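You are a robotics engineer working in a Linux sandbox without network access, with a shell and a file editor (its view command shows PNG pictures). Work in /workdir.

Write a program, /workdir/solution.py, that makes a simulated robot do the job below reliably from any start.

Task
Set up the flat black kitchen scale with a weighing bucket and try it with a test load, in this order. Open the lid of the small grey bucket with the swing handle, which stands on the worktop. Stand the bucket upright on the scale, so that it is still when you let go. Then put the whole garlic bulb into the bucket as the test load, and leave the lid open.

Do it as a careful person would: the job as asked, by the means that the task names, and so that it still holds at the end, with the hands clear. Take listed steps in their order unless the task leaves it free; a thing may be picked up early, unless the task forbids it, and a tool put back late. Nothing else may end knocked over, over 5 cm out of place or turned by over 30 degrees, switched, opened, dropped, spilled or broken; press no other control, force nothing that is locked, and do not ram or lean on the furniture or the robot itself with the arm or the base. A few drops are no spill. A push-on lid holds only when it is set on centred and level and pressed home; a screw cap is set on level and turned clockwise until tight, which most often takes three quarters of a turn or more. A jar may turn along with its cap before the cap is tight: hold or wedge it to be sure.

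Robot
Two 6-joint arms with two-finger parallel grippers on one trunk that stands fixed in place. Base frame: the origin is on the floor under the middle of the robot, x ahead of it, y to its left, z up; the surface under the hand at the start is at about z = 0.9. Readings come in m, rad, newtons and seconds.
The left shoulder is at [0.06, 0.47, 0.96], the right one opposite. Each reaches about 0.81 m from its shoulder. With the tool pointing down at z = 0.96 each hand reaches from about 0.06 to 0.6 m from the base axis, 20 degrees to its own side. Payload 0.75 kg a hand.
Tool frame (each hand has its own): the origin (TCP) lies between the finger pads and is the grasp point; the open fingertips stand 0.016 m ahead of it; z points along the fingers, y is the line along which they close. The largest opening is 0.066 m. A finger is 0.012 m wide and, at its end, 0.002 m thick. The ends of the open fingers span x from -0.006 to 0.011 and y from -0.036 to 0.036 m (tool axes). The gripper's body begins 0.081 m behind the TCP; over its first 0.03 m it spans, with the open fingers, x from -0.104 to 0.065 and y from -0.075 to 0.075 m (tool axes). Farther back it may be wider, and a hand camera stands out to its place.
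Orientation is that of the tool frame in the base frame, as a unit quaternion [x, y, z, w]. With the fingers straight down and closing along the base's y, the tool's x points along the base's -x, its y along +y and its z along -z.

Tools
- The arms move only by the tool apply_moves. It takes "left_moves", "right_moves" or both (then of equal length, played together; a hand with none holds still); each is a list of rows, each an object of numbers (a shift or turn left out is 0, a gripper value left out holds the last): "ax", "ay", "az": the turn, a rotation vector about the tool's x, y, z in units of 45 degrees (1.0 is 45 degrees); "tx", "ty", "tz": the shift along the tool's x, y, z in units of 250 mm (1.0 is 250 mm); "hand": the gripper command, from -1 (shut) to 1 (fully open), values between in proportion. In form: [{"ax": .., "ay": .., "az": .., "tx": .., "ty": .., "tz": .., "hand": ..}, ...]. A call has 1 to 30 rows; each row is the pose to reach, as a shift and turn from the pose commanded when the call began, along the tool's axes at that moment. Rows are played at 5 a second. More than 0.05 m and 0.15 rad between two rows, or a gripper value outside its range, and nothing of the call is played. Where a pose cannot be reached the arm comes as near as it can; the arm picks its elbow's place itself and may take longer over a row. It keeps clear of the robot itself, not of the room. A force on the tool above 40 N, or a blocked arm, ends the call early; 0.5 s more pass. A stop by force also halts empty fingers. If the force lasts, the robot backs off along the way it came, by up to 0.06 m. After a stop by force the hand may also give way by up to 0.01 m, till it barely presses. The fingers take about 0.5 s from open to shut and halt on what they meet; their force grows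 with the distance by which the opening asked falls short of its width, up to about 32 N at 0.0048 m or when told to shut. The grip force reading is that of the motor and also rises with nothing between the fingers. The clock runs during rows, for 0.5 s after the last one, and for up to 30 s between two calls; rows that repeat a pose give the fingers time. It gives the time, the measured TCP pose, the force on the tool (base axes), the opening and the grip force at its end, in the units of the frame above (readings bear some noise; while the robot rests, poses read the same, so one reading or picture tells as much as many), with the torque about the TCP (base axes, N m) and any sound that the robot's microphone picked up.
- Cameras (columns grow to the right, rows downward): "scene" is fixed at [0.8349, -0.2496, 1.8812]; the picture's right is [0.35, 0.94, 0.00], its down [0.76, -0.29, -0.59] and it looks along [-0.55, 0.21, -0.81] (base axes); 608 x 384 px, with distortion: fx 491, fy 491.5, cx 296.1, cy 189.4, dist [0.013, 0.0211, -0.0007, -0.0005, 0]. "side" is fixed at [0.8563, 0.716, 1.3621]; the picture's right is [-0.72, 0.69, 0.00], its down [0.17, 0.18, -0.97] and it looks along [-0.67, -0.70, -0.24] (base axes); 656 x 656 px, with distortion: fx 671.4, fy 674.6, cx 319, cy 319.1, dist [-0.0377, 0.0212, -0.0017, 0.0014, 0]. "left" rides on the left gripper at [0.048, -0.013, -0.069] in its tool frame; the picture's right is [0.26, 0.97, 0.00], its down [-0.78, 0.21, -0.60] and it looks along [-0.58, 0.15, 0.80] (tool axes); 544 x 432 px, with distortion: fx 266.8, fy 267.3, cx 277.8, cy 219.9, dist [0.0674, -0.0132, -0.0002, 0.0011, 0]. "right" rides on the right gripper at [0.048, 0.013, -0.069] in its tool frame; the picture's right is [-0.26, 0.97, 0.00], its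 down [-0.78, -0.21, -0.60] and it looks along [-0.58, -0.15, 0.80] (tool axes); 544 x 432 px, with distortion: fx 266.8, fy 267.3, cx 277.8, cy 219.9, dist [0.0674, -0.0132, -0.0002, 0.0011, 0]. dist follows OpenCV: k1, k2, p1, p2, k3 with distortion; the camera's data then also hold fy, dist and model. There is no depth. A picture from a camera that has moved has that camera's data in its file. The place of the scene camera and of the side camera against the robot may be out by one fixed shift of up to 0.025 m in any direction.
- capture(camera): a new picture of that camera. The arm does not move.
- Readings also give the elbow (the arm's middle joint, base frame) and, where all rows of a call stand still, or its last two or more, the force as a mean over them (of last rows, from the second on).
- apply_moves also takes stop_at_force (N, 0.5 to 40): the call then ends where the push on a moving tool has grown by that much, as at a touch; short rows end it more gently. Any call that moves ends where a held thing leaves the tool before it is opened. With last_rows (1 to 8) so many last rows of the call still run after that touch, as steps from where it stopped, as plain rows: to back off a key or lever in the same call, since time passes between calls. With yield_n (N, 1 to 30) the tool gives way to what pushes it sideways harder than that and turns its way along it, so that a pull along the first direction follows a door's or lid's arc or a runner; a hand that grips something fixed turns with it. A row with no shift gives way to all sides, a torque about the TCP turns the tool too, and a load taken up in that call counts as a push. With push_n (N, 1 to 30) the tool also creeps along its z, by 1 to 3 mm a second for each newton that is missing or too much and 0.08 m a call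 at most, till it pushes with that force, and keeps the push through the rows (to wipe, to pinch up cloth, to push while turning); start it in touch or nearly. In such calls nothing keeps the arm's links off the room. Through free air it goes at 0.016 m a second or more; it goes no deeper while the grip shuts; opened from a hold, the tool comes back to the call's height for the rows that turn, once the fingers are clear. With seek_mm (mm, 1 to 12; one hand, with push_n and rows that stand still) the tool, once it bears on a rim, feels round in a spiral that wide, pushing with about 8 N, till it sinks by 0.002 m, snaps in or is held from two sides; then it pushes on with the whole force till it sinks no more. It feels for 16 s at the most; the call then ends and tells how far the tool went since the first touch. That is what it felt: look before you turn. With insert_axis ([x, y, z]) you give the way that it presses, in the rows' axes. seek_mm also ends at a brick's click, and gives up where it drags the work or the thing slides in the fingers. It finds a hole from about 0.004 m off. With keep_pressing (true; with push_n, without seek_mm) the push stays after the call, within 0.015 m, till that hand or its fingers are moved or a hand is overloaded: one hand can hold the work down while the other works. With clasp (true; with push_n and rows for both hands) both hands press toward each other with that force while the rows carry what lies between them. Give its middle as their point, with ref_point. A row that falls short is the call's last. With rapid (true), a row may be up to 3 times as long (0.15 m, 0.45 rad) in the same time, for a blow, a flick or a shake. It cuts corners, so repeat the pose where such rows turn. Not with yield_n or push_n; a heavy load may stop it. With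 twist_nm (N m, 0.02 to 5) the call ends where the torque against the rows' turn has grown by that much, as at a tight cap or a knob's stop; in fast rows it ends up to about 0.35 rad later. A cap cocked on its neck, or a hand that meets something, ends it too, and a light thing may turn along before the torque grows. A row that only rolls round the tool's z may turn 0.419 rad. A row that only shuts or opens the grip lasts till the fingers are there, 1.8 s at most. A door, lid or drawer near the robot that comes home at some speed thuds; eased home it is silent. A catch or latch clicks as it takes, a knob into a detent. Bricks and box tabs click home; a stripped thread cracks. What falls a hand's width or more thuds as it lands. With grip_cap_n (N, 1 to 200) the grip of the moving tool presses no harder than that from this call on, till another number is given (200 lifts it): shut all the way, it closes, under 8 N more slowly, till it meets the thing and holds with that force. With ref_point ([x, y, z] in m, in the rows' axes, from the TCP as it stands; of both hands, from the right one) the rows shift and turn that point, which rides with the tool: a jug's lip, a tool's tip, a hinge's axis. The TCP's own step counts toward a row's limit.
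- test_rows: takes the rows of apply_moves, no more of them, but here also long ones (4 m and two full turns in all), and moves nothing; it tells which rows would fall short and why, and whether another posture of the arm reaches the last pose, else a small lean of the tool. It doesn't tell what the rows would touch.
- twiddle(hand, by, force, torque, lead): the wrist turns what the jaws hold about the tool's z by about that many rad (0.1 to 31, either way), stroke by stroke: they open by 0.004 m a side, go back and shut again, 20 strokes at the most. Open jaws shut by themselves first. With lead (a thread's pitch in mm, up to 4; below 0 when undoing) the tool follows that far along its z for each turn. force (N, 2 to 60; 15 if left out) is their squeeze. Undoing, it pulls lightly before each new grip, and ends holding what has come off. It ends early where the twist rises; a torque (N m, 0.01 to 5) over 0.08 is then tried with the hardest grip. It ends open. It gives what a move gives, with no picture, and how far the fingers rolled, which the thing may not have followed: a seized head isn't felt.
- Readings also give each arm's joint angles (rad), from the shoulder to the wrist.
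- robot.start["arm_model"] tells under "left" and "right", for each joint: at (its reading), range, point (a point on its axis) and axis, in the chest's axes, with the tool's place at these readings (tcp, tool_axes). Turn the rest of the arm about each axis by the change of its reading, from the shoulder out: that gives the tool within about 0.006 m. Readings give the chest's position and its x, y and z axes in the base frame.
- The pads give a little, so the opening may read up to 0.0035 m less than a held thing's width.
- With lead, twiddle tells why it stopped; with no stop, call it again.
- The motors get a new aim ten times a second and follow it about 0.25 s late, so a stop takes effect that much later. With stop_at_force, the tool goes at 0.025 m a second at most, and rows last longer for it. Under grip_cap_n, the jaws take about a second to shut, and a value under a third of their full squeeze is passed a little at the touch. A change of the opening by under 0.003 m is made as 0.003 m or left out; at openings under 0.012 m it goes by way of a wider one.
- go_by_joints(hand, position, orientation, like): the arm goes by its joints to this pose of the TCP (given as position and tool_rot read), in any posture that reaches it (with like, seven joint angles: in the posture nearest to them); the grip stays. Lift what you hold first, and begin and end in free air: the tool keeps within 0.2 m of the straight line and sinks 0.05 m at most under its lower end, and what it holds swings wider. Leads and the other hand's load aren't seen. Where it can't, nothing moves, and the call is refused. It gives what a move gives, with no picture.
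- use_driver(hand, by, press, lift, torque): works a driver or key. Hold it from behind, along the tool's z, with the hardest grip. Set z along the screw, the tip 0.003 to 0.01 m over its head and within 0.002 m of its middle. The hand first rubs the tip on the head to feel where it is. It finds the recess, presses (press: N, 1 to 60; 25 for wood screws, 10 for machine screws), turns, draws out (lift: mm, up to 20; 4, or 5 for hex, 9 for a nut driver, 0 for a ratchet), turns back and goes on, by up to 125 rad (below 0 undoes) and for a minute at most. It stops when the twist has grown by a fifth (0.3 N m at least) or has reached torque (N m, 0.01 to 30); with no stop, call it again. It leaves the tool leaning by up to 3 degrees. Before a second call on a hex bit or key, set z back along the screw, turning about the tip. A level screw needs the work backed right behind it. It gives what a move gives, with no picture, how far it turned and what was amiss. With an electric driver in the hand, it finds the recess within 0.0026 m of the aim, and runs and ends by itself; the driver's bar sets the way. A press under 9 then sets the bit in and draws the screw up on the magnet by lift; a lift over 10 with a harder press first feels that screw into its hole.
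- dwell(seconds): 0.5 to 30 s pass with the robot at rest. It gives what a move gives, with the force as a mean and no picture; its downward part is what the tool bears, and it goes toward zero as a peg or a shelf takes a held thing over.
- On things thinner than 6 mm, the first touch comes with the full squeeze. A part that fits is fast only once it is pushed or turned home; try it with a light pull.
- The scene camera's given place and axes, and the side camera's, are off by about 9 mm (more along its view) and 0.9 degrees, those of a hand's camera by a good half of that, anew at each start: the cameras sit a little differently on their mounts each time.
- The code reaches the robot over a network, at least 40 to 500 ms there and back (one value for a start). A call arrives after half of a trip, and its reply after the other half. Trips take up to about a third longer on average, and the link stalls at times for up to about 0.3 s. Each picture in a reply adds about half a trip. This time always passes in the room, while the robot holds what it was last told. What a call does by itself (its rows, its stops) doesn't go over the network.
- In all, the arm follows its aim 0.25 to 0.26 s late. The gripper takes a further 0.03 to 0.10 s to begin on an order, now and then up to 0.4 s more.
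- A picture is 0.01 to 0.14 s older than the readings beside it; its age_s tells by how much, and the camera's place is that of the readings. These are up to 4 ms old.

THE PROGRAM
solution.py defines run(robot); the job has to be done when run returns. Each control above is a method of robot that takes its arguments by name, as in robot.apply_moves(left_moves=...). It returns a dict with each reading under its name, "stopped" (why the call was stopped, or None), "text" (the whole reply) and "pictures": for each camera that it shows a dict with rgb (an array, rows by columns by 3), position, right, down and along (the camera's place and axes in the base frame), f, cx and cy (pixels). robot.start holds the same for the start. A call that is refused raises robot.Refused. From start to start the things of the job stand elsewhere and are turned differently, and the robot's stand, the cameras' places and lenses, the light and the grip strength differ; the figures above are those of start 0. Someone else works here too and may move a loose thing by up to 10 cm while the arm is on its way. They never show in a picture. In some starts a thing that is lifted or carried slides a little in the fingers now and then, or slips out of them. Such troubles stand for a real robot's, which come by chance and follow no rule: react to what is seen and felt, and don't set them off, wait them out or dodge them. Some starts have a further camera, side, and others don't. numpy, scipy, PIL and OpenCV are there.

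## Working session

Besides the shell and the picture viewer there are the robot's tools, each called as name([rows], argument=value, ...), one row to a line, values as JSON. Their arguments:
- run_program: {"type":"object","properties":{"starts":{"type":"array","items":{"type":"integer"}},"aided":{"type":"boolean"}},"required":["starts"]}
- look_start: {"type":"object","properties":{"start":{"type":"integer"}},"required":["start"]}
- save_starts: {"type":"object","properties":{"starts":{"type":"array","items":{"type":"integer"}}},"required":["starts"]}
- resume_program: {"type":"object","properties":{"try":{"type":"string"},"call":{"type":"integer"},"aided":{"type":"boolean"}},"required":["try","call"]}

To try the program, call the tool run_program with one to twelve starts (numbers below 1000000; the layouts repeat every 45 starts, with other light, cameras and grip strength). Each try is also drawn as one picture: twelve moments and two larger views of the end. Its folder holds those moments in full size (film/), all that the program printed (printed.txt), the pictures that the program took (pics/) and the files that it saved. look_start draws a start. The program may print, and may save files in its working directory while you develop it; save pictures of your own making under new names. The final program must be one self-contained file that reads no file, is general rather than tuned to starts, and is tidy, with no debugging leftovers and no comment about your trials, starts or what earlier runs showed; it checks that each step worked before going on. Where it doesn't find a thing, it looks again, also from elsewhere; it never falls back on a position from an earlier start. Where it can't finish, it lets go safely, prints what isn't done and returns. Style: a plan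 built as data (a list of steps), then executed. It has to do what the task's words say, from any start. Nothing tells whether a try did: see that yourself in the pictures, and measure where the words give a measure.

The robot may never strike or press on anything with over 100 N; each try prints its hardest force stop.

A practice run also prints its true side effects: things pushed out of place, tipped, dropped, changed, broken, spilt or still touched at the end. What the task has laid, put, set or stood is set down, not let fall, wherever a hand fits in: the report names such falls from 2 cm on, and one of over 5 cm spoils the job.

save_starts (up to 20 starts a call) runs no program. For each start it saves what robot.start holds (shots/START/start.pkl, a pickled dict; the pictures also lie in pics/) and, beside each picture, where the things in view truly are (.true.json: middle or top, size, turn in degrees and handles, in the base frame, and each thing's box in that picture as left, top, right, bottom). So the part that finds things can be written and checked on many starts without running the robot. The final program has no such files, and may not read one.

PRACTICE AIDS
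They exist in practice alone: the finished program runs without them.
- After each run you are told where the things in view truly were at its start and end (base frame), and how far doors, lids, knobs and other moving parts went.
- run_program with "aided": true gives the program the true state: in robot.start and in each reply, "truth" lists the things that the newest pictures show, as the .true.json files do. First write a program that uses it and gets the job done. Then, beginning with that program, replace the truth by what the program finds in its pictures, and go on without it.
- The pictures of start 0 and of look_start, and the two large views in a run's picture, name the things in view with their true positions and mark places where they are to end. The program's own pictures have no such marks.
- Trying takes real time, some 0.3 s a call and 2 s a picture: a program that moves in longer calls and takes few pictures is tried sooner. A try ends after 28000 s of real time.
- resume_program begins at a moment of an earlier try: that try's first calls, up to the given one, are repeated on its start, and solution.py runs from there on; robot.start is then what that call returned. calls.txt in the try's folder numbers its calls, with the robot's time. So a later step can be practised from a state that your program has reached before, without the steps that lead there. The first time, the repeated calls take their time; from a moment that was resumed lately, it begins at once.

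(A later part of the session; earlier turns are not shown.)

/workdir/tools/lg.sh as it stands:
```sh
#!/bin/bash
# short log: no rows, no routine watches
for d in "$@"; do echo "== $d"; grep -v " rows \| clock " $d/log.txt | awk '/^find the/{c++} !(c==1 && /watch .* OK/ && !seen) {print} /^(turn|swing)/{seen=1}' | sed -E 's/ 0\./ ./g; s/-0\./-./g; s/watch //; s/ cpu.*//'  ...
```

```bash
cd /workdir; for s in 0 9 16 30; do tools/lg.sh runs/021_start$s | grep -v "bucket .* OK\|scale .* OK"; done
```

```text
== runs/021_start0
   #1 taken 
   #2 taken 
find the things
   #3 taken 
   #4 taken 
   #5 taken 
   #6 taken 
   #7 right joints allow a turn about the tool's z of [2.967, -2.967]
   #8 taken 
   #9 right joints allow a turn about the tool's z of [1.571, -4.363]
   #10 taken 
   #11 right joints allow a turn about the tool's z of [0.524, -5.411]
   #12 taken 
   #13 right joints allow a turn about the tool's z of [0.0, -5.934]
   #14 taken 
   #15 right joints allow a turn about the tool's z of [2.967, -2.967]
   #16 left joints allow a turn about the tool's z of [2.094, -3.84]
   #17 taken 
   #18 left joints allow a turn about the tool's z of [0.524, -5.585]
   #19 taken 
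   #20 left joints allow a turn about the tool's z of [3.316, -2.618]
   #21 left joints allow a turn about the tool's z of [4.014, -1.92]
   #22 taken 
   #23 left joints allow a turn about the tool's z of [5.585, -.349]
   #24 taken 
   #25 taken 
   #26 taken 
   #27 left joints allow a turn about the tool's z of [5.76, -.175]
   #28 taken 
   #29 taken 
   #30 taken 
   #31 taken 
   #32 taken 
   #33 left joints allow a turn about the tool's z of [2.967, -2.967]
   #34 right joints allow a turn about the tool's z of [3.142, -2.793]
   #35 taken 
   #36 right joints allow a turn about the tool's z of [2.967, -2.967]
   #37 left joints allow a turn about the tool's z of [2.967, -2.967]
   #38 taken 
   #38 est .404 -.140 .900 tab 94 lid 0 handle 94 | TRUE .403 -.138 .900 tab 94 tilt 0 lid -.0 handle -94.0
turn the lid's tab toward a hand
   way right+ merit .27 spare .35 #37
   #39 left joints allow a turn about the tool's z of [2.967, -2.967]
   #40 right joints allow a turn about the tool's z of [3.142, -2.967]
   #41 taken 
   #42 right_mean force [5.82, 1.67, 1.62]
   #42 right joints allow a turn about the tool's z of [3.142, -2.967]
   #42 left_mean force [2.27, .71, -4.93]
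   #43 right joints allow a turn about the tool's z of [3.491, -2.618]
   #44 right joints allow a turn about the tool's z of [3.491, -2.618]
   #45 right joints allow a turn about the tool's z of [3.491, -2.618]
   #46 right joints allow a turn about the tool's z of [3.665, -2.443]
   #47 right_mean force [-8.93, -4.36, -.03]
   #47 right joints allow a turn about the tool's z of [3.665, -2.443]
   #47 left_mean force [3.05, .43, -1.68]
   #48 right joints allow a turn about the tool's z of [3.316, -2.618]
   #49 right joints allow a turn about the tool's z of [3.142, -2.793]
   #50 right_mean force [-8.1, -.39, -1.57]
   #50 right joints allow a turn about the tool's z of [3.142, -2.793]
   #50 left_mean force [3.16, .27, .56]
   #51 right joints allow a turn about the tool's z of [3.142, -2.793]
   #52 right joints allow a turn about the tool's z of [3.316, -2.793]
   #53 taken 
   #54 taken 
   #54 est .463 -.168 .900 tab 148 lid 0 handle 94 | TRUE .463 -.166 .900 tab 148 tilt 0 lid -.0 handle -94.0
swing the handle under the tab
   way right+ merit .32 spare .35 #16
   #55 right joints allow a turn about the tool's z of [4.538, -1.396]
   #56 taken 
   #57 right_mean force [12.47, -3.55, 2.0]
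   #57 right joints allow a turn about the tool's z of [4.538, -1.396]
   #57 left_mean force [2.8, .33, .42]
   #58 right joints allow a turn about the tool's z of [4.712, -1.222]
   #59 right joints allow a turn about the tool's z of [4.712, -1.222]
   #60 right joints allow a turn about the tool's z of [4.887, -1.222]
   #61 right joints allow a turn about the tool's z of [4.014, -1.92]
   #62 right joints allow a turn about the tool's z of [3.84, -2.094]
   #63 right joints allow a turn about the tool's z of [3.316, -2.793]
   #64 taken 
   #65 taken 
   #65 est .471 -.165 .899 tab 154 lid 0 handle -94 | TRUE .471 -.163 .900 tab 155 tilt 0 lid -.0 handle 94.0
spring the lid's catch
   way right+ merit .33 spare .35 #8
   #66 right joints allow a turn about the tool's z of [2.618, -3.316]
   #67 taken 
   #68 right_mean force [-.53, -2.37, 2.91]
   #68 right joints allow a turn about the tool's z of [2.618, -3.316]
   #68 left_mean force [1.64, .22, .47]
   #69 right joints allow a turn about the tool's z of [2.443, -3.491]
   #70 right joints allow a turn about the tool's z of [2.443, -3.491]
   #71 right joints allow a turn about the tool's z of [2.443, -3.491]
   #72 right joints allow a turn about the tool's z of [2.443, -3.491]
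   #73 right joints allow a turn about the tool's z of [2.443, -3.491]
   #74 right joints allow a turn about the tool's z of [2.443, -3.491]
   #75 right joints allow a turn about the tool's z of [2.443, -3.491]
   #76 right_mean force [2.18, 11.08, -3.98]
   #76 right joints allow a turn about the tool's z of [2.443, -3.491]
   #76 left_mean force [1.42, -.24, .37]
   #77 right_mean force [1.65, 8.46, -4.41]
   #77 right joints allow a turn about the tool's z of [2.443, -3.491]
   #77 left_mean force [1.32, .01, .5]
   #78 right_mean force [1.48, 5.36, -5.4]
   #78 right joints allow a turn about the tool's z of [2.443, -3.491]
   #78 left_mean force [1.17, .36, .69]
   #79 right_mean force [1.37, 4.26, -5.59]
   #79 right joints allow a turn about the tool's z of [2.443, -3.491]
   #79 left_mean force [1.23, -.19, .37]
   #80 right_mean force [1.98, 6.42, -5.21]
   #80 right joints allow a turn about the tool's z of [2.443, -3.491]
   #80 left_mean force [1.12, -.01, .39]
   #81 right joints allow a turn about the tool's z of [2.443, -3.491]
   #82 right joints allow a turn about the tool's z of [2.618, -3.316]
   #83 taken 
   #84 taken 
   slit 19 [7.  6.5 6.5 7.  6.5 6.5 7.5 6.5 7.  7.  6.5 6.5 6.5 7.  5.5 4.5 4.5 2.5 2.5]
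   #84 est .470 -.166 .900 tab 154 lid 2 handle -94 | TRUE .472 -.163 .900 tab 155 tilt 0 lid 2.6 handle 94.0
open the lid
   way right+ merit .35 spare .35 #10
   #85 right joints allow a turn about the tool's z of [2.793, -3.316]
   #86 taken 
   #87 taken 
   slit 13 [5.  4.5 5.  4.5 5.  5.  5.  5.  5.  4.5 4.5 4.5 5. ]
   #88 right_mean force [-.9, -1.77, -7.19]
   #88 right joints allow a turn about the tool's z of [2.793, -3.316]
   #88 left_mean force [1.0, .25, .3]
   #89 right joints allow a turn about the tool's z of [2.618, -3.316]
   #90 right joints allow a turn about the tool's z of [2.618, -3.316]
   #91 right joints allow a turn about the tool's z of [2.967, -2.967]
   #92 right joints allow a turn about the tool's z of [3.142, -2.793]
   #93 right joints allow a turn about the tool's z of [3.142, -2.793]
   #94 right joints allow a turn about the tool's z of [3.316, -2.618]
   #95 taken 
   #96 taken 
   #96 est .473 -.166 .900 tab 154 lid 108 handle -94 | TRUE .471 -.163 .900 tab 155 tilt 0 lid 108.0 handle 94.0
stand the bucket on the scale
   way right- merit .24 spare .34 #11
   #97 right joints allow a turn about the tool's z of [4.189, -1.92]
   #98 taken 
   #99 right_mean force [3.27, -1.71, 5.09]
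   #99 right joints allow a turn about the tool's z of [4.189, -1.92]
   #99 left_mean force [0.58, -.1, -.16]
   #100 right joints allow a turn about the tool's z of [4.189, -1.92]
   #101 right joints allow a turn about the tool's z of [4.189, -1.745]
   #102 right joints allow a turn about the tool's z of [4.189, -1.92]
   #103 right joints allow a turn about the tool's z of [4.189, -1.92]
   #104 left joints allow a turn about the tool's z of [3.142, -2.793]
   #105 taken 
   #106 taken 
   #107 right joints allow a turn about the tool's z of [4.014, -1.92]
   #108 right_mean force [-11.31, -2.69, -.96]
   #108 right joints allow a turn about the tool's z of [4.014, -1.92]
   #108 left_mean force [-6.24, 3.89, -4.09]
   #109 right joints allow a turn about the tool's z of [4.014, -2.094]
   #110 right joints allow a turn about the tool's z of [3.84, -2.094]
   #111 right_mean force [-21.86, -15.99, -13.82]
   #111 right joints allow a turn about the tool's z of [3.142, -2.967]
   #111 left_mean force [-3.58, 2.46, -1.45]
   #112 taken 
   #113 taken 
   #113 scale left NO .97/28/0 .98/29/0 moved .0
   #114 taken 
   #114 scale scene NO .96/29/0 .99/28/0 moved .0
   #115 taken 
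   #116 right joints allow a turn about the tool's z of [3.142, -2.793]
   #117 right joints allow a turn about the tool's z of [3.142, -2.793]
   #118 right joints allow a turn about the tool's z of [3.142, -2.793]
   #119 taken 
   #120 right joints allow a turn about the tool's z of [3.142, -2.793]
   #121 right_mean force [9.8, 6.7, 1.42]
   #121 right joints allow a turn about the tool's z of [3.316, -2.793]
   #121 left_mean force [-2.78, 1.39, -.74]
   #122 right_mean force [11.79, 7.38, 1.87]
   #122 right joints allow a turn about the tool's z of [3.316, -2.793]
   #122 left_mean force [-2.36, 1.28, -.68]
   #123 right_mean force [13.17, 8.64, 4.3]
   #123 right joints allow a turn about the tool's z of [3.316, -2.793]
   #123 left_mean force [-2.12, 1.36, -.66]
   #124 right joints allow a turn about the tool's z of [3.491, -2.443]
   #125 taken 
   #125 est .514 .053 .919 tab 134 lid 108 handle -94 | TRUE .512 .056 .918 tab 135 tilt 0 lid 108.0 handle 94.0
put the garlic into the bucket
   #126 right joints allow a turn about the tool's z of [2.967, -2.967]
   #127 right joints allow a turn about the tool's z of [2.967, -2.967]
   #128 left joints allow a turn about the tool's z of [3.84, -2.094]
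   #129 taken 
   #130 left joints allow a turn about the tool's z of [3.84, -2.094]
   #131 left joints allow a turn about the tool's z of [3.84, -2.094]
   #132 left joints allow a turn about the tool's z of [3.84, -2.094]
   #133 left joints allow a turn about the tool's z of [3.84, -2.094]
   #134 taken 
   #134 est .514 .053 .919 tab 134 lid 108 handle -94 | TRUE .512 .056 .918 tab 135 tilt 0 lid 108.0 handle 94.0
  the garlic is not where it was
   #135 right_mean force [7.34, .3, 3.69]
   #135 left joints allow a turn about the tool's z of [3.84, -2.094]
   #135 left_mean force [-9.97, 4.0, -5.77]
   #136 left joints allow a turn about the tool's z of [3.84, -2.094]
put the garlic into the bucket
   #137 taken 
   #138 taken 
   #139 left joints allow a turn about the tool's z of [4.189, -1.745]
   #140 taken 
   #141 left joints allow a turn about the tool's z of [3.84, -2.094]
   #142 taken 
   #143 left joints allow a turn about the tool's z of [3.84, -2.094]
   #144 taken 
   #144 est .514 .053 .919 tab 134 lid 108 handle -94 | TRUE .512 .056 .918 tab 135 tilt 0 lid 108.0 handle 94.0
  the garlic is not where it was
   #145 right_mean force [5.17, .32, 2.06]
   #145 left joints allow a turn about the tool's z of [3.84, -2.094]
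   #145 left_mean force [16.8, -7.48, 1.73]
   #146 left joints allow a turn about the tool's z of [3.84, -2.094]
put the garlic into the bucket
   #147 taken 
   #148 taken 
   #149 left joints allow a turn about the tool's z of [3.84, -2.269]
   #150 taken 
   #151 left joints allow a turn about the tool's z of [4.189, -1.92]
   #152 taken 
   #153 left joints allow a turn about the tool's z of [4.014, -1.92]
   #154 left joints allow a turn about the tool's z of [4.014, -1.92]
   #155 left joints allow a turn about the tool's z of [4.014, -1.92]
   #156 left joints allow a turn about the tool's z of [4.014, -1.92]
   #157 taken 
   #158 left joints allow a turn about the tool's z of [4.014, -1.92]
   #159 left joints allow a turn about the tool's z of [4.014, -1.92]
   #160 left joints allow a turn about the tool's z of [4.014, -1.92]
   #161 left joints allow a turn about the tool's z of [4.014, -1.92]
   #162 left joints allow a turn about the tool's z of [4.014, -1.92]
   #163 right_mean force [3.08, -.15, .85]
   #163 left joints allow a turn about the tool's z of [4.014, -1.92]
   #163 left_mean force [2.53, -.13, 5.7]
   #164 left joints allow a turn about the tool's z of [4.189, -1.745]
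   #165 left joints allow a turn about the tool's z of [3.142, -2.793]
   #166 left joints allow a turn about the tool's z of [3.142, -2.793]
   #167 left joints allow a turn about the tool's z of [3.142, -2.793]
   #168 left joints allow a turn about the tool's z of [3.142, -2.793]
   #169 left joints allow a turn about the tool's z of [3.142, -2.793]
   #170 left joints allow a turn about the tool's z of [3.316, -2.793]
   #171 left_mean force [18.09, -16.08, 6.22]
   #171 heard thud
   #171 left joints allow a turn about the tool's z of [3.316, -2.793]
   #171 right_mean force [2.26, -.26, .74]
   #172 left joints allow a turn about the tool's z of [3.142, -2.793]
   #172 est .514 .053 .919 tab 134 lid 108 handle -94 | TRUE .512 .056 .918 tab 135 tilt 0 lid 108.0 handle 94.0
check the result and clear the hands
   #173 left joints allow a turn about the tool's z of [0.524, -5.411]
   #174 right_mean force [1.51, -.05, .53]
   #174 left joints allow a turn about the tool's z of [0.524, -5.411]
   #174 left_mean force [-7.95, 9.47, -3.29]
   #175 taken 
   #176 left joints allow a turn about the tool's z of [1.047, -4.887]
   #177 taken 
   #178 taken 
   #179 left joints allow a turn about the tool's z of [2.967, -2.967]
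   #179 est .515 .053 .918 tab 134 lid 108 handle -94 | TRUE .512 .056 .918 tab 135 tilt 0 lid 108.0 handle 94.0
== runs/021_start9
   #1 taken 
   #2 taken 
find the things
   #3 taken 
   #4 taken 
   #5 taken 
   #6 taken 
   #7 right joints allow a turn about the tool's z of [3.665, -2.443]
   #8 taken 
   #9 right joints allow a turn about the tool's z of [5.411, -.698]
   #10 taken 
   #11 right joints allow a turn about the tool's z of [5.411, -.524]
   #12 taken 
   #13 right joints allow a turn about the tool's z of [4.189, -1.745]
   #14 taken 
   #15 right joints allow a turn about the tool's z of [2.967, -2.967]
   #16 left joints allow a turn about the tool's z of [2.269, -3.665]
   #17 taken 
   #18 left joints allow a turn about the tool's z of [0.873, -5.061]
   #19 taken 
   #20 left joints allow a turn about the tool's z of [0.524, -5.411]
   #21 taken 
   #22 left joints allow a turn about the tool's z of [3.84, -2.094]
   #23 taken 
   #24 taken 
   #25 taken 
   #26 left joints allow a turn about the tool's z of [3.316, -2.793]
   #27 taken 
   #28 taken 
   #29 taken 
   #30 taken 
   #31 taken 
   #32 left joints allow a turn about the tool's z of [3.491, -2.618]
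   #33 taken 
   #33 est .437 -.017 .900 tab 66 lid 0 handle 94 | TRUE .440 -.017 .900 tab 67 tilt 0 lid -.0 handle -94.0
swing the handle under the tab
   way left+ merit .33 spare .35 #17
   #34 left joints allow a turn about the tool's z of [2.967, -2.967]
   #35 taken 
   #36 right_mean force [2.49, -.1, .62]
   #36 left_mean force [-.56, 2.11, 2.08]
   #36 left joints allow a turn about the tool's z of [2.967, -2.967]
   #37 left joints allow a turn about the tool's z of [3.142, -2.967]
   #38 left joints allow a turn about the tool's z of [3.142, -2.967]
   #39 left joints allow a turn about the tool's z of [3.142, -2.967]
   #40 left joints allow a turn about the tool's z of [3.142, -2.967]
   #41 left joints allow a turn about the tool's z of [2.793, -3.316]
   #42 left joints allow a turn about the tool's z of [2.618, -3.316]
< truncated lines 306-601 >
..., 3.27]
   #95 left_mean force [-1.72, 15.68, -9.48]
   #95 left joints allow a turn about the tool's z of [1.396, -4.712]
   #96 left joints allow a turn about the tool's z of [1.396, -4.538]
   #97 left joints allow a turn about the tool's z of [1.396, -4.538]
   #98 left joints allow a turn about the tool's z of [1.396, -4.538]
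   #99 left joints allow a turn about the tool's z of [1.396, -4.538]
   #100 right joints allow a turn about the tool's z of [0.698, -5.411]
   #101 taken 
   #102 taken 
   #102 scale right NO .94/29/0 .93/28/0 moved .0
   #103 taken 
   #104 left joints allow a turn about the tool's z of [1.396, -4.712]
   #105 right_mean force [-8.68, -5.52, -3.04]
   #105 left_mean force [-11.23, 19.95, -5.4]
   #105 left joints allow a turn about the tool's z of [1.396, -4.712]
   #106 left joints allow a turn about the tool's z of [1.222, -4.712]
   #107 left joints allow a turn about the tool's z of [1.222, -4.712]
   #108 right_mean force [-5.27, -3.05, -.9]
   #108 left_mean force [19.26, -15.83, 6.66]
   #108 left joints allow a turn about the tool's z of [0.873, -5.236]
   #109 taken 
   #110 taken 
   #111 left joints allow a turn about the tool's z of [0.873, -5.061]
   #112 left joints allow a turn about the tool's z of [0.873, -5.236]
   #113 taken 
   #114 left joints allow a turn about the tool's z of [0.873, -5.061]
   #115 right_mean force [-3.68, -2.16, -.69]
   #115 left_mean force [16.58, -11.26, 8.08]
   #115 left joints allow a turn about the tool's z of [0.873, -5.061]
   #116 right_mean force [-3.67, -2.16, -.48]
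   #116 left_mean force [16.73, -11.36, 8.62]
   #116 left joints allow a turn about the tool's z of [0.873, -5.061]
   #117 right_mean force [-3.37, -1.91, -.51]
   #117 left_mean force [8.06, -3.83, -.58]
   #117 left joints allow a turn about the tool's z of [0.873, -5.061]
   #118 left joints allow a turn about the tool's z of [0.873, -5.061]
   #119 taken 
   #119 est .566 .109 .918 tab -89 lid 108 handle -94 | TRUE .566 .109 .918 tab -90 tilt 0 lid 108.0 handle 94.0
put the garlic into the bucket
   #120 right joints allow a turn about the tool's z of [2.967, -2.967]
   #121 left joints allow a turn about the tool's z of [0.873, -5.061]
   #122 taken 
   #122 est .566 .109 .918 tab -89 lid 108 handle -94 | TRUE .566 .109 .918 tab -90 tilt 0 lid 108.0 handle 94.0
  the garlic is not where it was
put the garlic into the bucket
   #123 taken 
   #124 taken 
   #125 left joints allow a turn about the tool's z of [1.396, -4.538]
   #126 taken 
   #127 left joints allow a turn about the tool's z of [0.873, -5.061]
   #128 taken 
   #128 est .566 .109 .918 tab -89 lid 108 handle -94 | TRUE .566 .109 .918 tab -90 tilt 0 lid 108.0 handle 94.0
  the garlic is not where it was
put the garlic into the bucket
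   #129 taken 
   #130 taken 
   #131 left joints allow a turn about the tool's z of [0.873, -5.061]
   #132 taken 
   #133 left joints allow a turn about the tool's z of [0.524, -5.585]
   #134 taken 
   #134 est .566 .109 .918 tab -89 lid 108 handle -94 | TRUE .566 .109 .918 tab -90 tilt 0 lid 108.0 handle 94.0
  the garlic is not where it was
put the garlic into the bucket
   #135 taken 
   #136 taken 
   #137 left joints allow a turn about the tool's z of [0.349, -5.585]
   #138 taken 
   #139 left joints allow a turn about the tool's z of [0.524, -5.585]
   #140 taken 
   #140 est .566 .109 .918 tab -89 lid 108 handle -94 | TRUE .566 .109 .918 tab -90 tilt 0 lid 108.0 handle 94.0
  the garlic is not where it was
put the garlic into the bucket
   #141 taken 
   #142 taken 
   #143 left joints allow a turn about the tool's z of [0.349, -5.585]
   #144 taken 
   #145 left joints allow a turn about the tool's z of [0.524, -5.585]
   #146 taken 
   #147 left joints allow a turn about the tool's z of [0.524, -5.585]
   #148 taken 
   #148 est .566 .109 .918 tab -89 lid 108 handle -94 | TRUE .566 .109 .918 tab -90 tilt 0 lid 108.0 handle 94.0
  the garlic is not where it was
put the garlic into the bucket
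   #149 taken 
   #150 taken 
   #151 left joints allow a turn about the tool's z of [0.873, -5.236]
   #152 taken 
   #153 left joints allow a turn about the tool's z of [0.524, -5.585]
   #154 taken 
   #154 est .566 .109 .918 tab -89 lid 108 handle -94 | TRUE .566 .109 .918 tab -90 tilt 0 lid 108.0 handle 94.0
  the garlic is not where it was
put the garlic into the bucket
   #155 taken 
   #156 taken 
   #157 left joints allow a turn about the tool's z of [0.175, -5.76]
   #158 taken 
   #159 left joints allow a turn about the tool's z of [0.524, -5.585]
   #160 taken 
   #161 left joints allow a turn about the tool's z of [0.524, -5.585]
   #162 left joints allow a turn about the tool's z of [0.524, -5.585]
   #163 left joints allow a turn about the tool's z of [0.524, -5.585]
   #164 left joints allow a turn about the tool's z of [0.524, -5.411]
   #165 taken 
   #165 est .566 .109 .918 tab -89 lid 108 handle -94 | TRUE .566 .109 .918 tab -90 tilt 0 lid 108.0 handle 94.0
  the garlic is not where it was
   #166 right_mean force [2.15, -.25, .8]
   #166 left_mean force [4.48, -1.59, -2.07]
   #166 left joints allow a turn about the tool's z of [0.524, -5.411]
   #167 left joints allow a turn about the tool's z of [0.524, -5.585]
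   #168 left joints allow a turn about the tool's z of [2.793, -3.142]
   #169 left joints allow a turn about the tool's z of [2.967, -2.967]
Not done: put the garlic into the bucket; check the result and clear the hands
== runs/021_start30
   #1 taken 
   #2 taken 
find the things
   #3 taken 
   #4 taken 
   #5 taken 
   #6 taken 
   #7 right joints allow a turn about the tool's z of [3.142, -2.967]
   #8 taken 
   #9 right joints allow a turn about the tool's z of [4.363, -1.571]
   #10 taken 
   #11 right joints allow a turn about the tool's z of [5.411, -.524]
   #12 taken 
   #13 right joints allow a turn about the tool's z of [5.76, -.175]
   #14 taken 
   #15 right joints allow a turn about the tool's z of [3.316, -2.618]
   #16 right joints allow a turn about the tool's z of [2.967, -2.967]
   #17 left joints allow a turn about the tool's z of [5.411, -.698]
   #18 taken 
   #19 left joints allow a turn about the tool's z of [4.538, -1.571]
   #20 taken 
   #21 left joints allow a turn about the tool's z of [2.094, -3.84]
   #22 left joints allow a turn about the tool's z of [1.92, -4.014]
   #23 taken 
   #24 left joints allow a turn about the tool's z of [0.524, -5.585]
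   #25 taken 
   #26 taken 
   #27 taken 
   #28 left joints allow a turn about the tool's z of [2.967, -3.142]
   #29 left joints allow a turn about the tool's z of [2.967, -2.967]
   #30 right joints allow a turn about the tool's z of [3.491, -2.443]
   #31 taken 
   #32 taken 
   #33 taken 
   #34 taken 
   #35 taken 
   #36 right joints allow a turn about the tool's z of [2.967, -2.967]
   #37 left joints allow a turn about the tool's z of [2.793, -3.142]
   #38 taken 
   #38 est .572 -.266 .900 tab 147 lid 0 handle 94 | TRUE .572 -.263 .900 tab 148 tilt 0 lid -.0 handle -94.0
swing the handle under the tab
   way right+ merit .32 spare .35 #16
   #39 left joints allow a turn about the tool's z of [2.967, -2.967]
   #40 right joints allow a turn about the tool's z of [4.712, -1.396]
   #41 taken 
   #42 right joints allow a turn about the tool's z of [4.712, -1.396]
   #42 right_mean force [1.02, -.56, 3.84]
   #42 left_mean force [8.87, -.94, 4.52]
   #43 right joints allow a turn about the tool's z of [4.712, -1.222]
   #44 right joints allow a turn about the tool's z of [4.712, -1.222]
   #45 right joints allow a turn about the tool's z of [4.712, -1.222]
   #46 right joints allow a turn about the tool's z of [4.712, -1.222]
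   #47 right joints allow a turn about the tool's z of [4.538, -1.571]
   #48 right joints allow a turn about the tool's z of [4.363, -1.571]
   #49 right joints allow a turn about the tool's z of [4.363, -1.571]
   #50 taken 
   #51 taken 
   #51 est .580 -.262 .900 tab 155 lid 0 handle -94 | TRUE .580 -.260 .900 tab 155 tilt 0 lid -.0 handle 94.0
spring the lid's catch
   way right+ merit .33 spare .35 #8
   #52 right joints allow a turn about the tool's z of [2.618, -3.316]
   #53 taken 
   #54 right joints allow a turn about the tool's z of [2.618, -3.316]
   #54 right_mean force [-.52, -3.11, 2.91]
   #54 left_mean force [3.89, -.32, 1.01]
   #55 right joints allow a turn about the tool's z of [2.443, -3.491]
   #56 right joints allow a turn about the tool's z of [2.443, -3.491]
   #57 right joints allow a turn about the tool's z of [2.443, -3.491]
   #58 right joints allow a turn about the tool's z of [2.443, -3.491]
   #59 right joints allow a turn about the tool's z of [2.443, -3.491]
   #60 right joints allow a turn about the tool's z of [2.443, -3.491]
   #60 right_mean force [1.42, 1.44, .75]
   #60 left_mean force [3.25, -.11, .97]
   #61 right joints allow a turn about the tool's z of [2.443, -3.491]
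   #61 right_mean force [-7.75, -9.26, -1.2]
   #61 left_mean force [2.96, .12, 1.11]
   #62 right joints allow a turn about the tool's z of [2.443, -3.491]
   #62 right_mean force [-5.39, -6.32, -3.57]
   #62 left_mean force [3.07, -.19, 1.14]
   #63 right joints allow a turn about the tool's z of [2.443, -3.491]
   #63 right_mean force [-.48, .31, -6.57]
   #63 left_mean force [3.33, .21, .92]
   #64 right joints allow a turn about the tool's z of [2.443, -3.491]
   #64 right_mean force [4.03, 6.39, -4.5]
   #64 left_mean force [3.22, -.17, .87]
   #65 right joints allow a turn about the tool's z of [2.443, -3.491]
   #66 right joints allow a turn about the tool's z of [2.618, -3.316]
   #67 taken 
   #68 taken 
   slit 19 [7.  6.5 6.5 6.5 6.5 6.  7.  6.  7.  7.5 7.  6.5 6.  6.5 6.5 6.5 6.  5.5 3.5]
   #68 est .581 -.263 .900 tab 154 lid 2 handle -94 | TRUE .581 -.261 .900 tab 155 tilt 0 lid 2.6 handle 94.0
open the lid
   way right+ merit .35 spare .35 #10
   #69 right joints allow a turn about the tool's z of [2.793, -3.316]
   #70 taken 
   #71 taken 
   slit 14 [6.  4.5 4.5 4.5 4.5 5.  4.5 4.5 4.  4.5 4.  4.5 5.  4. ]
   #72 right joints allow a turn about the tool's z of [2.793, -3.316]
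   #72 right_mean force [-.14, 2.49, -6.28]
   #72 left_mean force [2.22, .09, .57]
   #73 right joints allow a turn about the tool's z of [2.618, -3.316]
   #74 right joints allow a turn about the tool's z of [2.618, -3.316]
   #75 right joints allow a turn about the tool's z of [3.142, -2.967]
   #76 right joints allow a turn about the tool's z of [3.316, -2.618]
   #77 right joints allow a turn about the tool's z of [3.142, -2.793]
   #78 right joints allow a turn about the tool's z of [4.014, -1.92]
   #79 taken 
   #80 taken 
   #80 est .581 -.263 .901 tab 154 lid 108 handle -94 | TRUE .581 -.260 .900 tab 155 tilt 0 lid 108.0 handle 94.0
stand the bucket on the scale
   way right+ merit .11 spare .32 #13
   #81 right joints allow a turn about the tool's z of [1.745, -4.189]
   #82 right joints allow a turn about the tool's z of [1.047, -4.887]
   #83 taken 
   #84 right joints allow a turn about the tool's z of [1.047, -4.887]
   #84 right_mean force [2.49, -2.2, 5.05]
   #84 left_mean force [1.08, -.16, .59]
   #85 right joints allow a turn about the tool's z of [1.047, -4.887]
   #86 right joints allow a turn about the tool's z of [1.047, -4.887]
   #87 left joints allow a turn about the tool's z of [2.967, -3.142]
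   #88 taken 
   #89 taken 
   #90 right joints allow a turn about the tool's z of [1.047, -4.887]
   #91 right joints allow a turn about the tool's z of [1.047, -4.887]
   #91 right_mean force [-21.56, -.1, -1.6]
   #91 left_mean force [-5.8, 7.98, -4.18]
   #92 right joints allow a turn about the tool's z of [0.698, -5.236]
   #93 right joints allow a turn about the tool's z of [0.698, -5.236]
   #94 right joints allow a turn about the tool's z of [0.698, -5.236]
   #95 right joints allow a turn about the tool's z of [1.047, -5.061]
   #95 right_mean force [24.56, 8.66, -1.01]
   #95 left_mean force [-3.2, 4.32, -1.7]
   #96 taken 
   #97 taken 
   #97 scale left NO .87/30/0 .88/31/0 moved .0
   #98 taken 
   #99 right joints allow a turn about the tool's z of [1.047, -5.061]
   #100 right joints allow a turn about the tool's z of [1.047, -5.061]
   #101 taken 
   #102 right joints allow a turn about the tool's z of [1.047, -5.061]
   #103 right joints allow a turn about the tool's z of [1.047, -4.887]
   #103 right_mean force [6.09, .69, 2.91]
   #103 left_mean force [-2.13, 2.93, -.28]
   #104 right joints allow a turn about the tool's z of [1.047, -4.887]
   #104 right_mean force [4.32, .51, 1.91]
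   #104 left_mean force [-2.13, 2.83, -.4]
   #105 right joints allow a turn about the tool's z of [1.047, -4.887]
   #105 right_mean force [3.13, .26, 1.96]
   #105 left_mean force [-2.14, 2.64, -.5]
   #106 right joints allow a turn about the tool's z of [1.222, -4.712]
   #107 taken 
   #107 est .509 -.048 .918 tab 150 lid 108 handle -94 | TRUE .507 -.045 .918 tab 150 tilt 0 lid 108.0 handle 94.0
put the garlic into the bucket
   #108 right joints allow a turn about the tool's z of [2.967, -2.967]
   #109 left joints allow a turn about the tool's z of [4.189, -1.745]
   #110 taken 
   #111 left joints allow a turn about the tool's z of [4.189, -1.745]
   #112 left joints allow a turn about the tool's z of [4.189, -1.745]
   #113 taken 
   #114 left joints allow a turn about the tool's z of [4.189, -1.745]
   #115 left joints allow a turn about the tool's z of [4.189, -1.92]
   #116 left joints allow a turn about the tool's z of [4.189, -1.92]
   #116 right_mean force [-2.63, .7, -3.17]
   #116 left_mean force [0.43, .38, 5.84]
   #117 left joints allow a turn about the tool's z of [4.189, -1.745]
   #118 left joints allow a turn about the tool's z of [4.014, -1.92]
   #119 left joints allow a turn about the tool's z of [4.014, -2.094]
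   #120 left joints allow a turn about the tool's z of [4.014, -1.92]
   #121 left joints allow a turn about the tool's z of [4.014, -1.92]
   #122 left joints allow a turn about the tool's z of [4.014, -1.92]
   #123 left joints allow a turn about the tool's z of [4.014, -1.92]
   #123 right_mean force [-.88, .14, -.56]
   #123 left_mean force [14.19, -27.06, 4.75]
   #123 heard thud
   #124 left joints allow a turn about the tool's z of [4.014, -2.094]
   #124 est .509 -.048 .918 tab 150 lid 108 handle -94 | TRUE .507 -.045 .918 tab 150 tilt 0 lid 108.0 handle 94.0
check the result and clear the hands
   #125 left joints allow a turn about the tool's z of [2.967, -2.967]
   #126 right joints allow a turn about the tool's z of [0.349, -5.76]
   #127 taken 
   #128 right joints allow a turn about the tool's z of [0.349, -5.585]
   #129 taken 
   #130 taken 
   #131 right joints allow a turn about the tool's z of [2.967, -2.967]
   #131 est .508 -.048 .919 tab 150 lid 108 handle -94 | TRUE .507 -.045 .918 tab 150 tilt 0 lid 108.0 handle 94.0
```

```bash
cd /workdir && ls && wc -l src/*.py exp/dev.py && cat exp/dev.py && cat tools/lg.sh mk.sh
```

```text
__pycache__
exp
mk.sh
pics
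runs
shots
solution.py
src
src_old
start0
tools
view
  144 src/a_geom.py
  292 src/b_vision.py
   67 src/c_things.py
  103 src/d_survey.py
  242 src/e_rig.py
  285 src/f_scene.py
  147 src/g_moves.py
  402 src/h_job.py
   69 exp/dev.py
 1751 total

import pickle,os,sys,time,traceback
np.set_printoptions(precision=3,suppress=True,linewidth=170)
RESUME=None;TRACE=False;STOP_AFTER=None;HOOK=None
class Spy:
    def __init__(s,robot):
        s.r=robot;s.start=robot.start;s.Refused=robot.Refused;s.n=0;s.pics=0;s.T={};s.clock=0;s.take(robot.start)
    def take(s,r):
        for t in r.get('truth',[]): s.T[t['name']]=t
        s.clock=r.get('clock',s.clock)
    def __getattr__(s,name):
        def f(**kw):
            r=getattr(s.r,name)(**kw);s.n+=1;s.take(r);s.pics+=name=='capture'
            if r.get('stopped'): print('   #%d STOP'%s.n,r['stopped'])
            for k in set(r)-set(s.start)-{'truth'}:
                if r[k] is not None: print('   #%d'%s.n,k,r[k])
            if TRACE and name=='apply_moves':
                h='left' if 'left_moves' in kw else 'right'
                print('   #%d %s rows %d'%(s.n,h[0],len(kw[h+'_moves'])),np.array(r[h+'_position']),'F',np.round(r[h+'_wrist_force']),'w %.4f g %.0f'%(r[h+'_width'],r[h+'_grasp_force']))
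            return r
        return f
    def W(s):
        c=s.T['food waste caddy'];return standing(c['centre'][0],c['centre'][1],(c['yaw']+180)*DEG,c['foot_top_z'][0])
    def truth(s):
        if 'food waste caddy' not in s.T: return ''
        c,l,h=[s.T.get('food waste caddy'+k) for k in('',' lid',' handle')]
        return 'TRUE %.3f %.3f %.3f tab %d tilt %s lid %s handle %s'%(*c['centre'][:2],c['foot_top_z'][0],wrap((c['yaw']-90)*DEG)/DEG,c['tilt'],l and l['now'],h and h['now'])
class Pick(pickle.Pickler):
    def persistent_id(s,o):
        if isinstance(o,type) and globals().get(o.__name__) is o: return o.__name__
        if isinstance(o,Spy): return 'SPY'
        if isinstance(o,np.ndarray) and o.ndim==3 and o.dtype==np.uint8: return 'NOPIC'
class Unpick(pickle.Unpickler):
    def persistent_load(s,k): return None if k=='NOPIC' else globals()[k]
def said(job):
    b=job.bucket
    if b.pose is None: return ''
    return 'est %.3f %.3f %.3f tab %d lid %d handle %d'%(*b.pose[:3,3],heading(b.pose[:3,1])/DEG,b.state[0]/DEG,b.state[1]/DEG)
def logged(step):
    def do(job):
        Pick(open('ck%03d.pkl'%SPY.n,'wb')).dump((SPY.n,SPY.T,job));t=time.process_time();print('   #%d'%SPY.n,'clock %.0f'%SPY.clock)
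        try: step.do(job)
        finally: print('   #%d'%SPY.n,said(job),'|',SPY.truth(),'cpu %.0f pics %d'%(time.process_time()-t,SPY.pics))
        if step.do.__name__==STOP_AFTER: raise SystemExit
    return step._replace(do=do)
PLAN[:]=[logged(s) for s in PLAN]
_watch=Scene.watch;_search=search;FITS=[]
def search(*a,**k):
    f=_search(*a,**k);FITS.append(f);return f
def watch(s,thing,shot,states=None):
    del FITS[:];before=thing.pose,thing.key;ok=_watch(s,thing,shot,states)
    print('   #%d watch %s %s'%(SPY.n,thing.name,shot.camera),'OK' if ok else 'NO',' '.join('%.2f/%d/%.0f'%(f.quality,f.count,getattr(f,'strain',0)) for f in FITS),'moved %.1f%s'%(1000*apart(before[0],thing.pose),' NEW' if before[1]!=thing.key else ''));return ok
Scene.watch=watch
_approach=Job.approach
def approach(s,m,w,*a,**k):
    if w: print('   way %s%s merit %.2f spare %.2f #%d'%(w.arm.hand,'+-'[int(w.q[0,4]<0)],w.merit,w.spare,w.index))
    return _approach(s,m,w,*a,**k)
Job.approach=approach
_run=run;_Job=Job
def run(robot):
    global SPY,Job
    SPY=Spy(robot);out=sys.stdout;sys.stdout=open('log.txt','w',buffering=1)
    if RESUME:
        SPY.n,SPY.T,job=Unpick(open(RESUME,'rb')).load();Job.__init__=lambda s,r:s.__dict__.update(job.__dict__)
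    try: HOOK(Job(SPY)) if HOOK else _run(SPY)
    except SystemExit: pass
    except Exception: print(traceback.format_exc());print(traceback.format_exc(),file=out)
    sys.stdout=out
    print('END calls %d pics %d clock %.0f cpu %.0f'%(SPY.n,SPY.pics,SPY.clock,time.process_time()))
#!/bin/bash
# short log: no rows, no routine watches
for d in "$@"; do echo "== $d"; grep -v " rows \| clock " $d/log.txt | awk '/^find the/{c++} !(c==1 && /watch .* OK/ && !seen) {print} /^(turn|swing)/{seen=1}' | sed -E 's/ 0\./ ./g; s/-0\./-./g; s/watch //; s/ cpu.*//' | cut -c1-170; done
#!/bin/bash
# usage: mk.sh [python lines appended]   (FINAL=1 for no dev wrapper)
cd /workdir
if [ -n "$FINAL" ]; then cat src/[a-h]_*.py > solution.py; else (cat src/[a-h]_*.py exp/dev.py; for l in "$@"; do if [ -f "$l" ]; then cat "$l"; else echo "$l"; fi; done) > solution.py; fi
python3 -m py_compile solution.py
```

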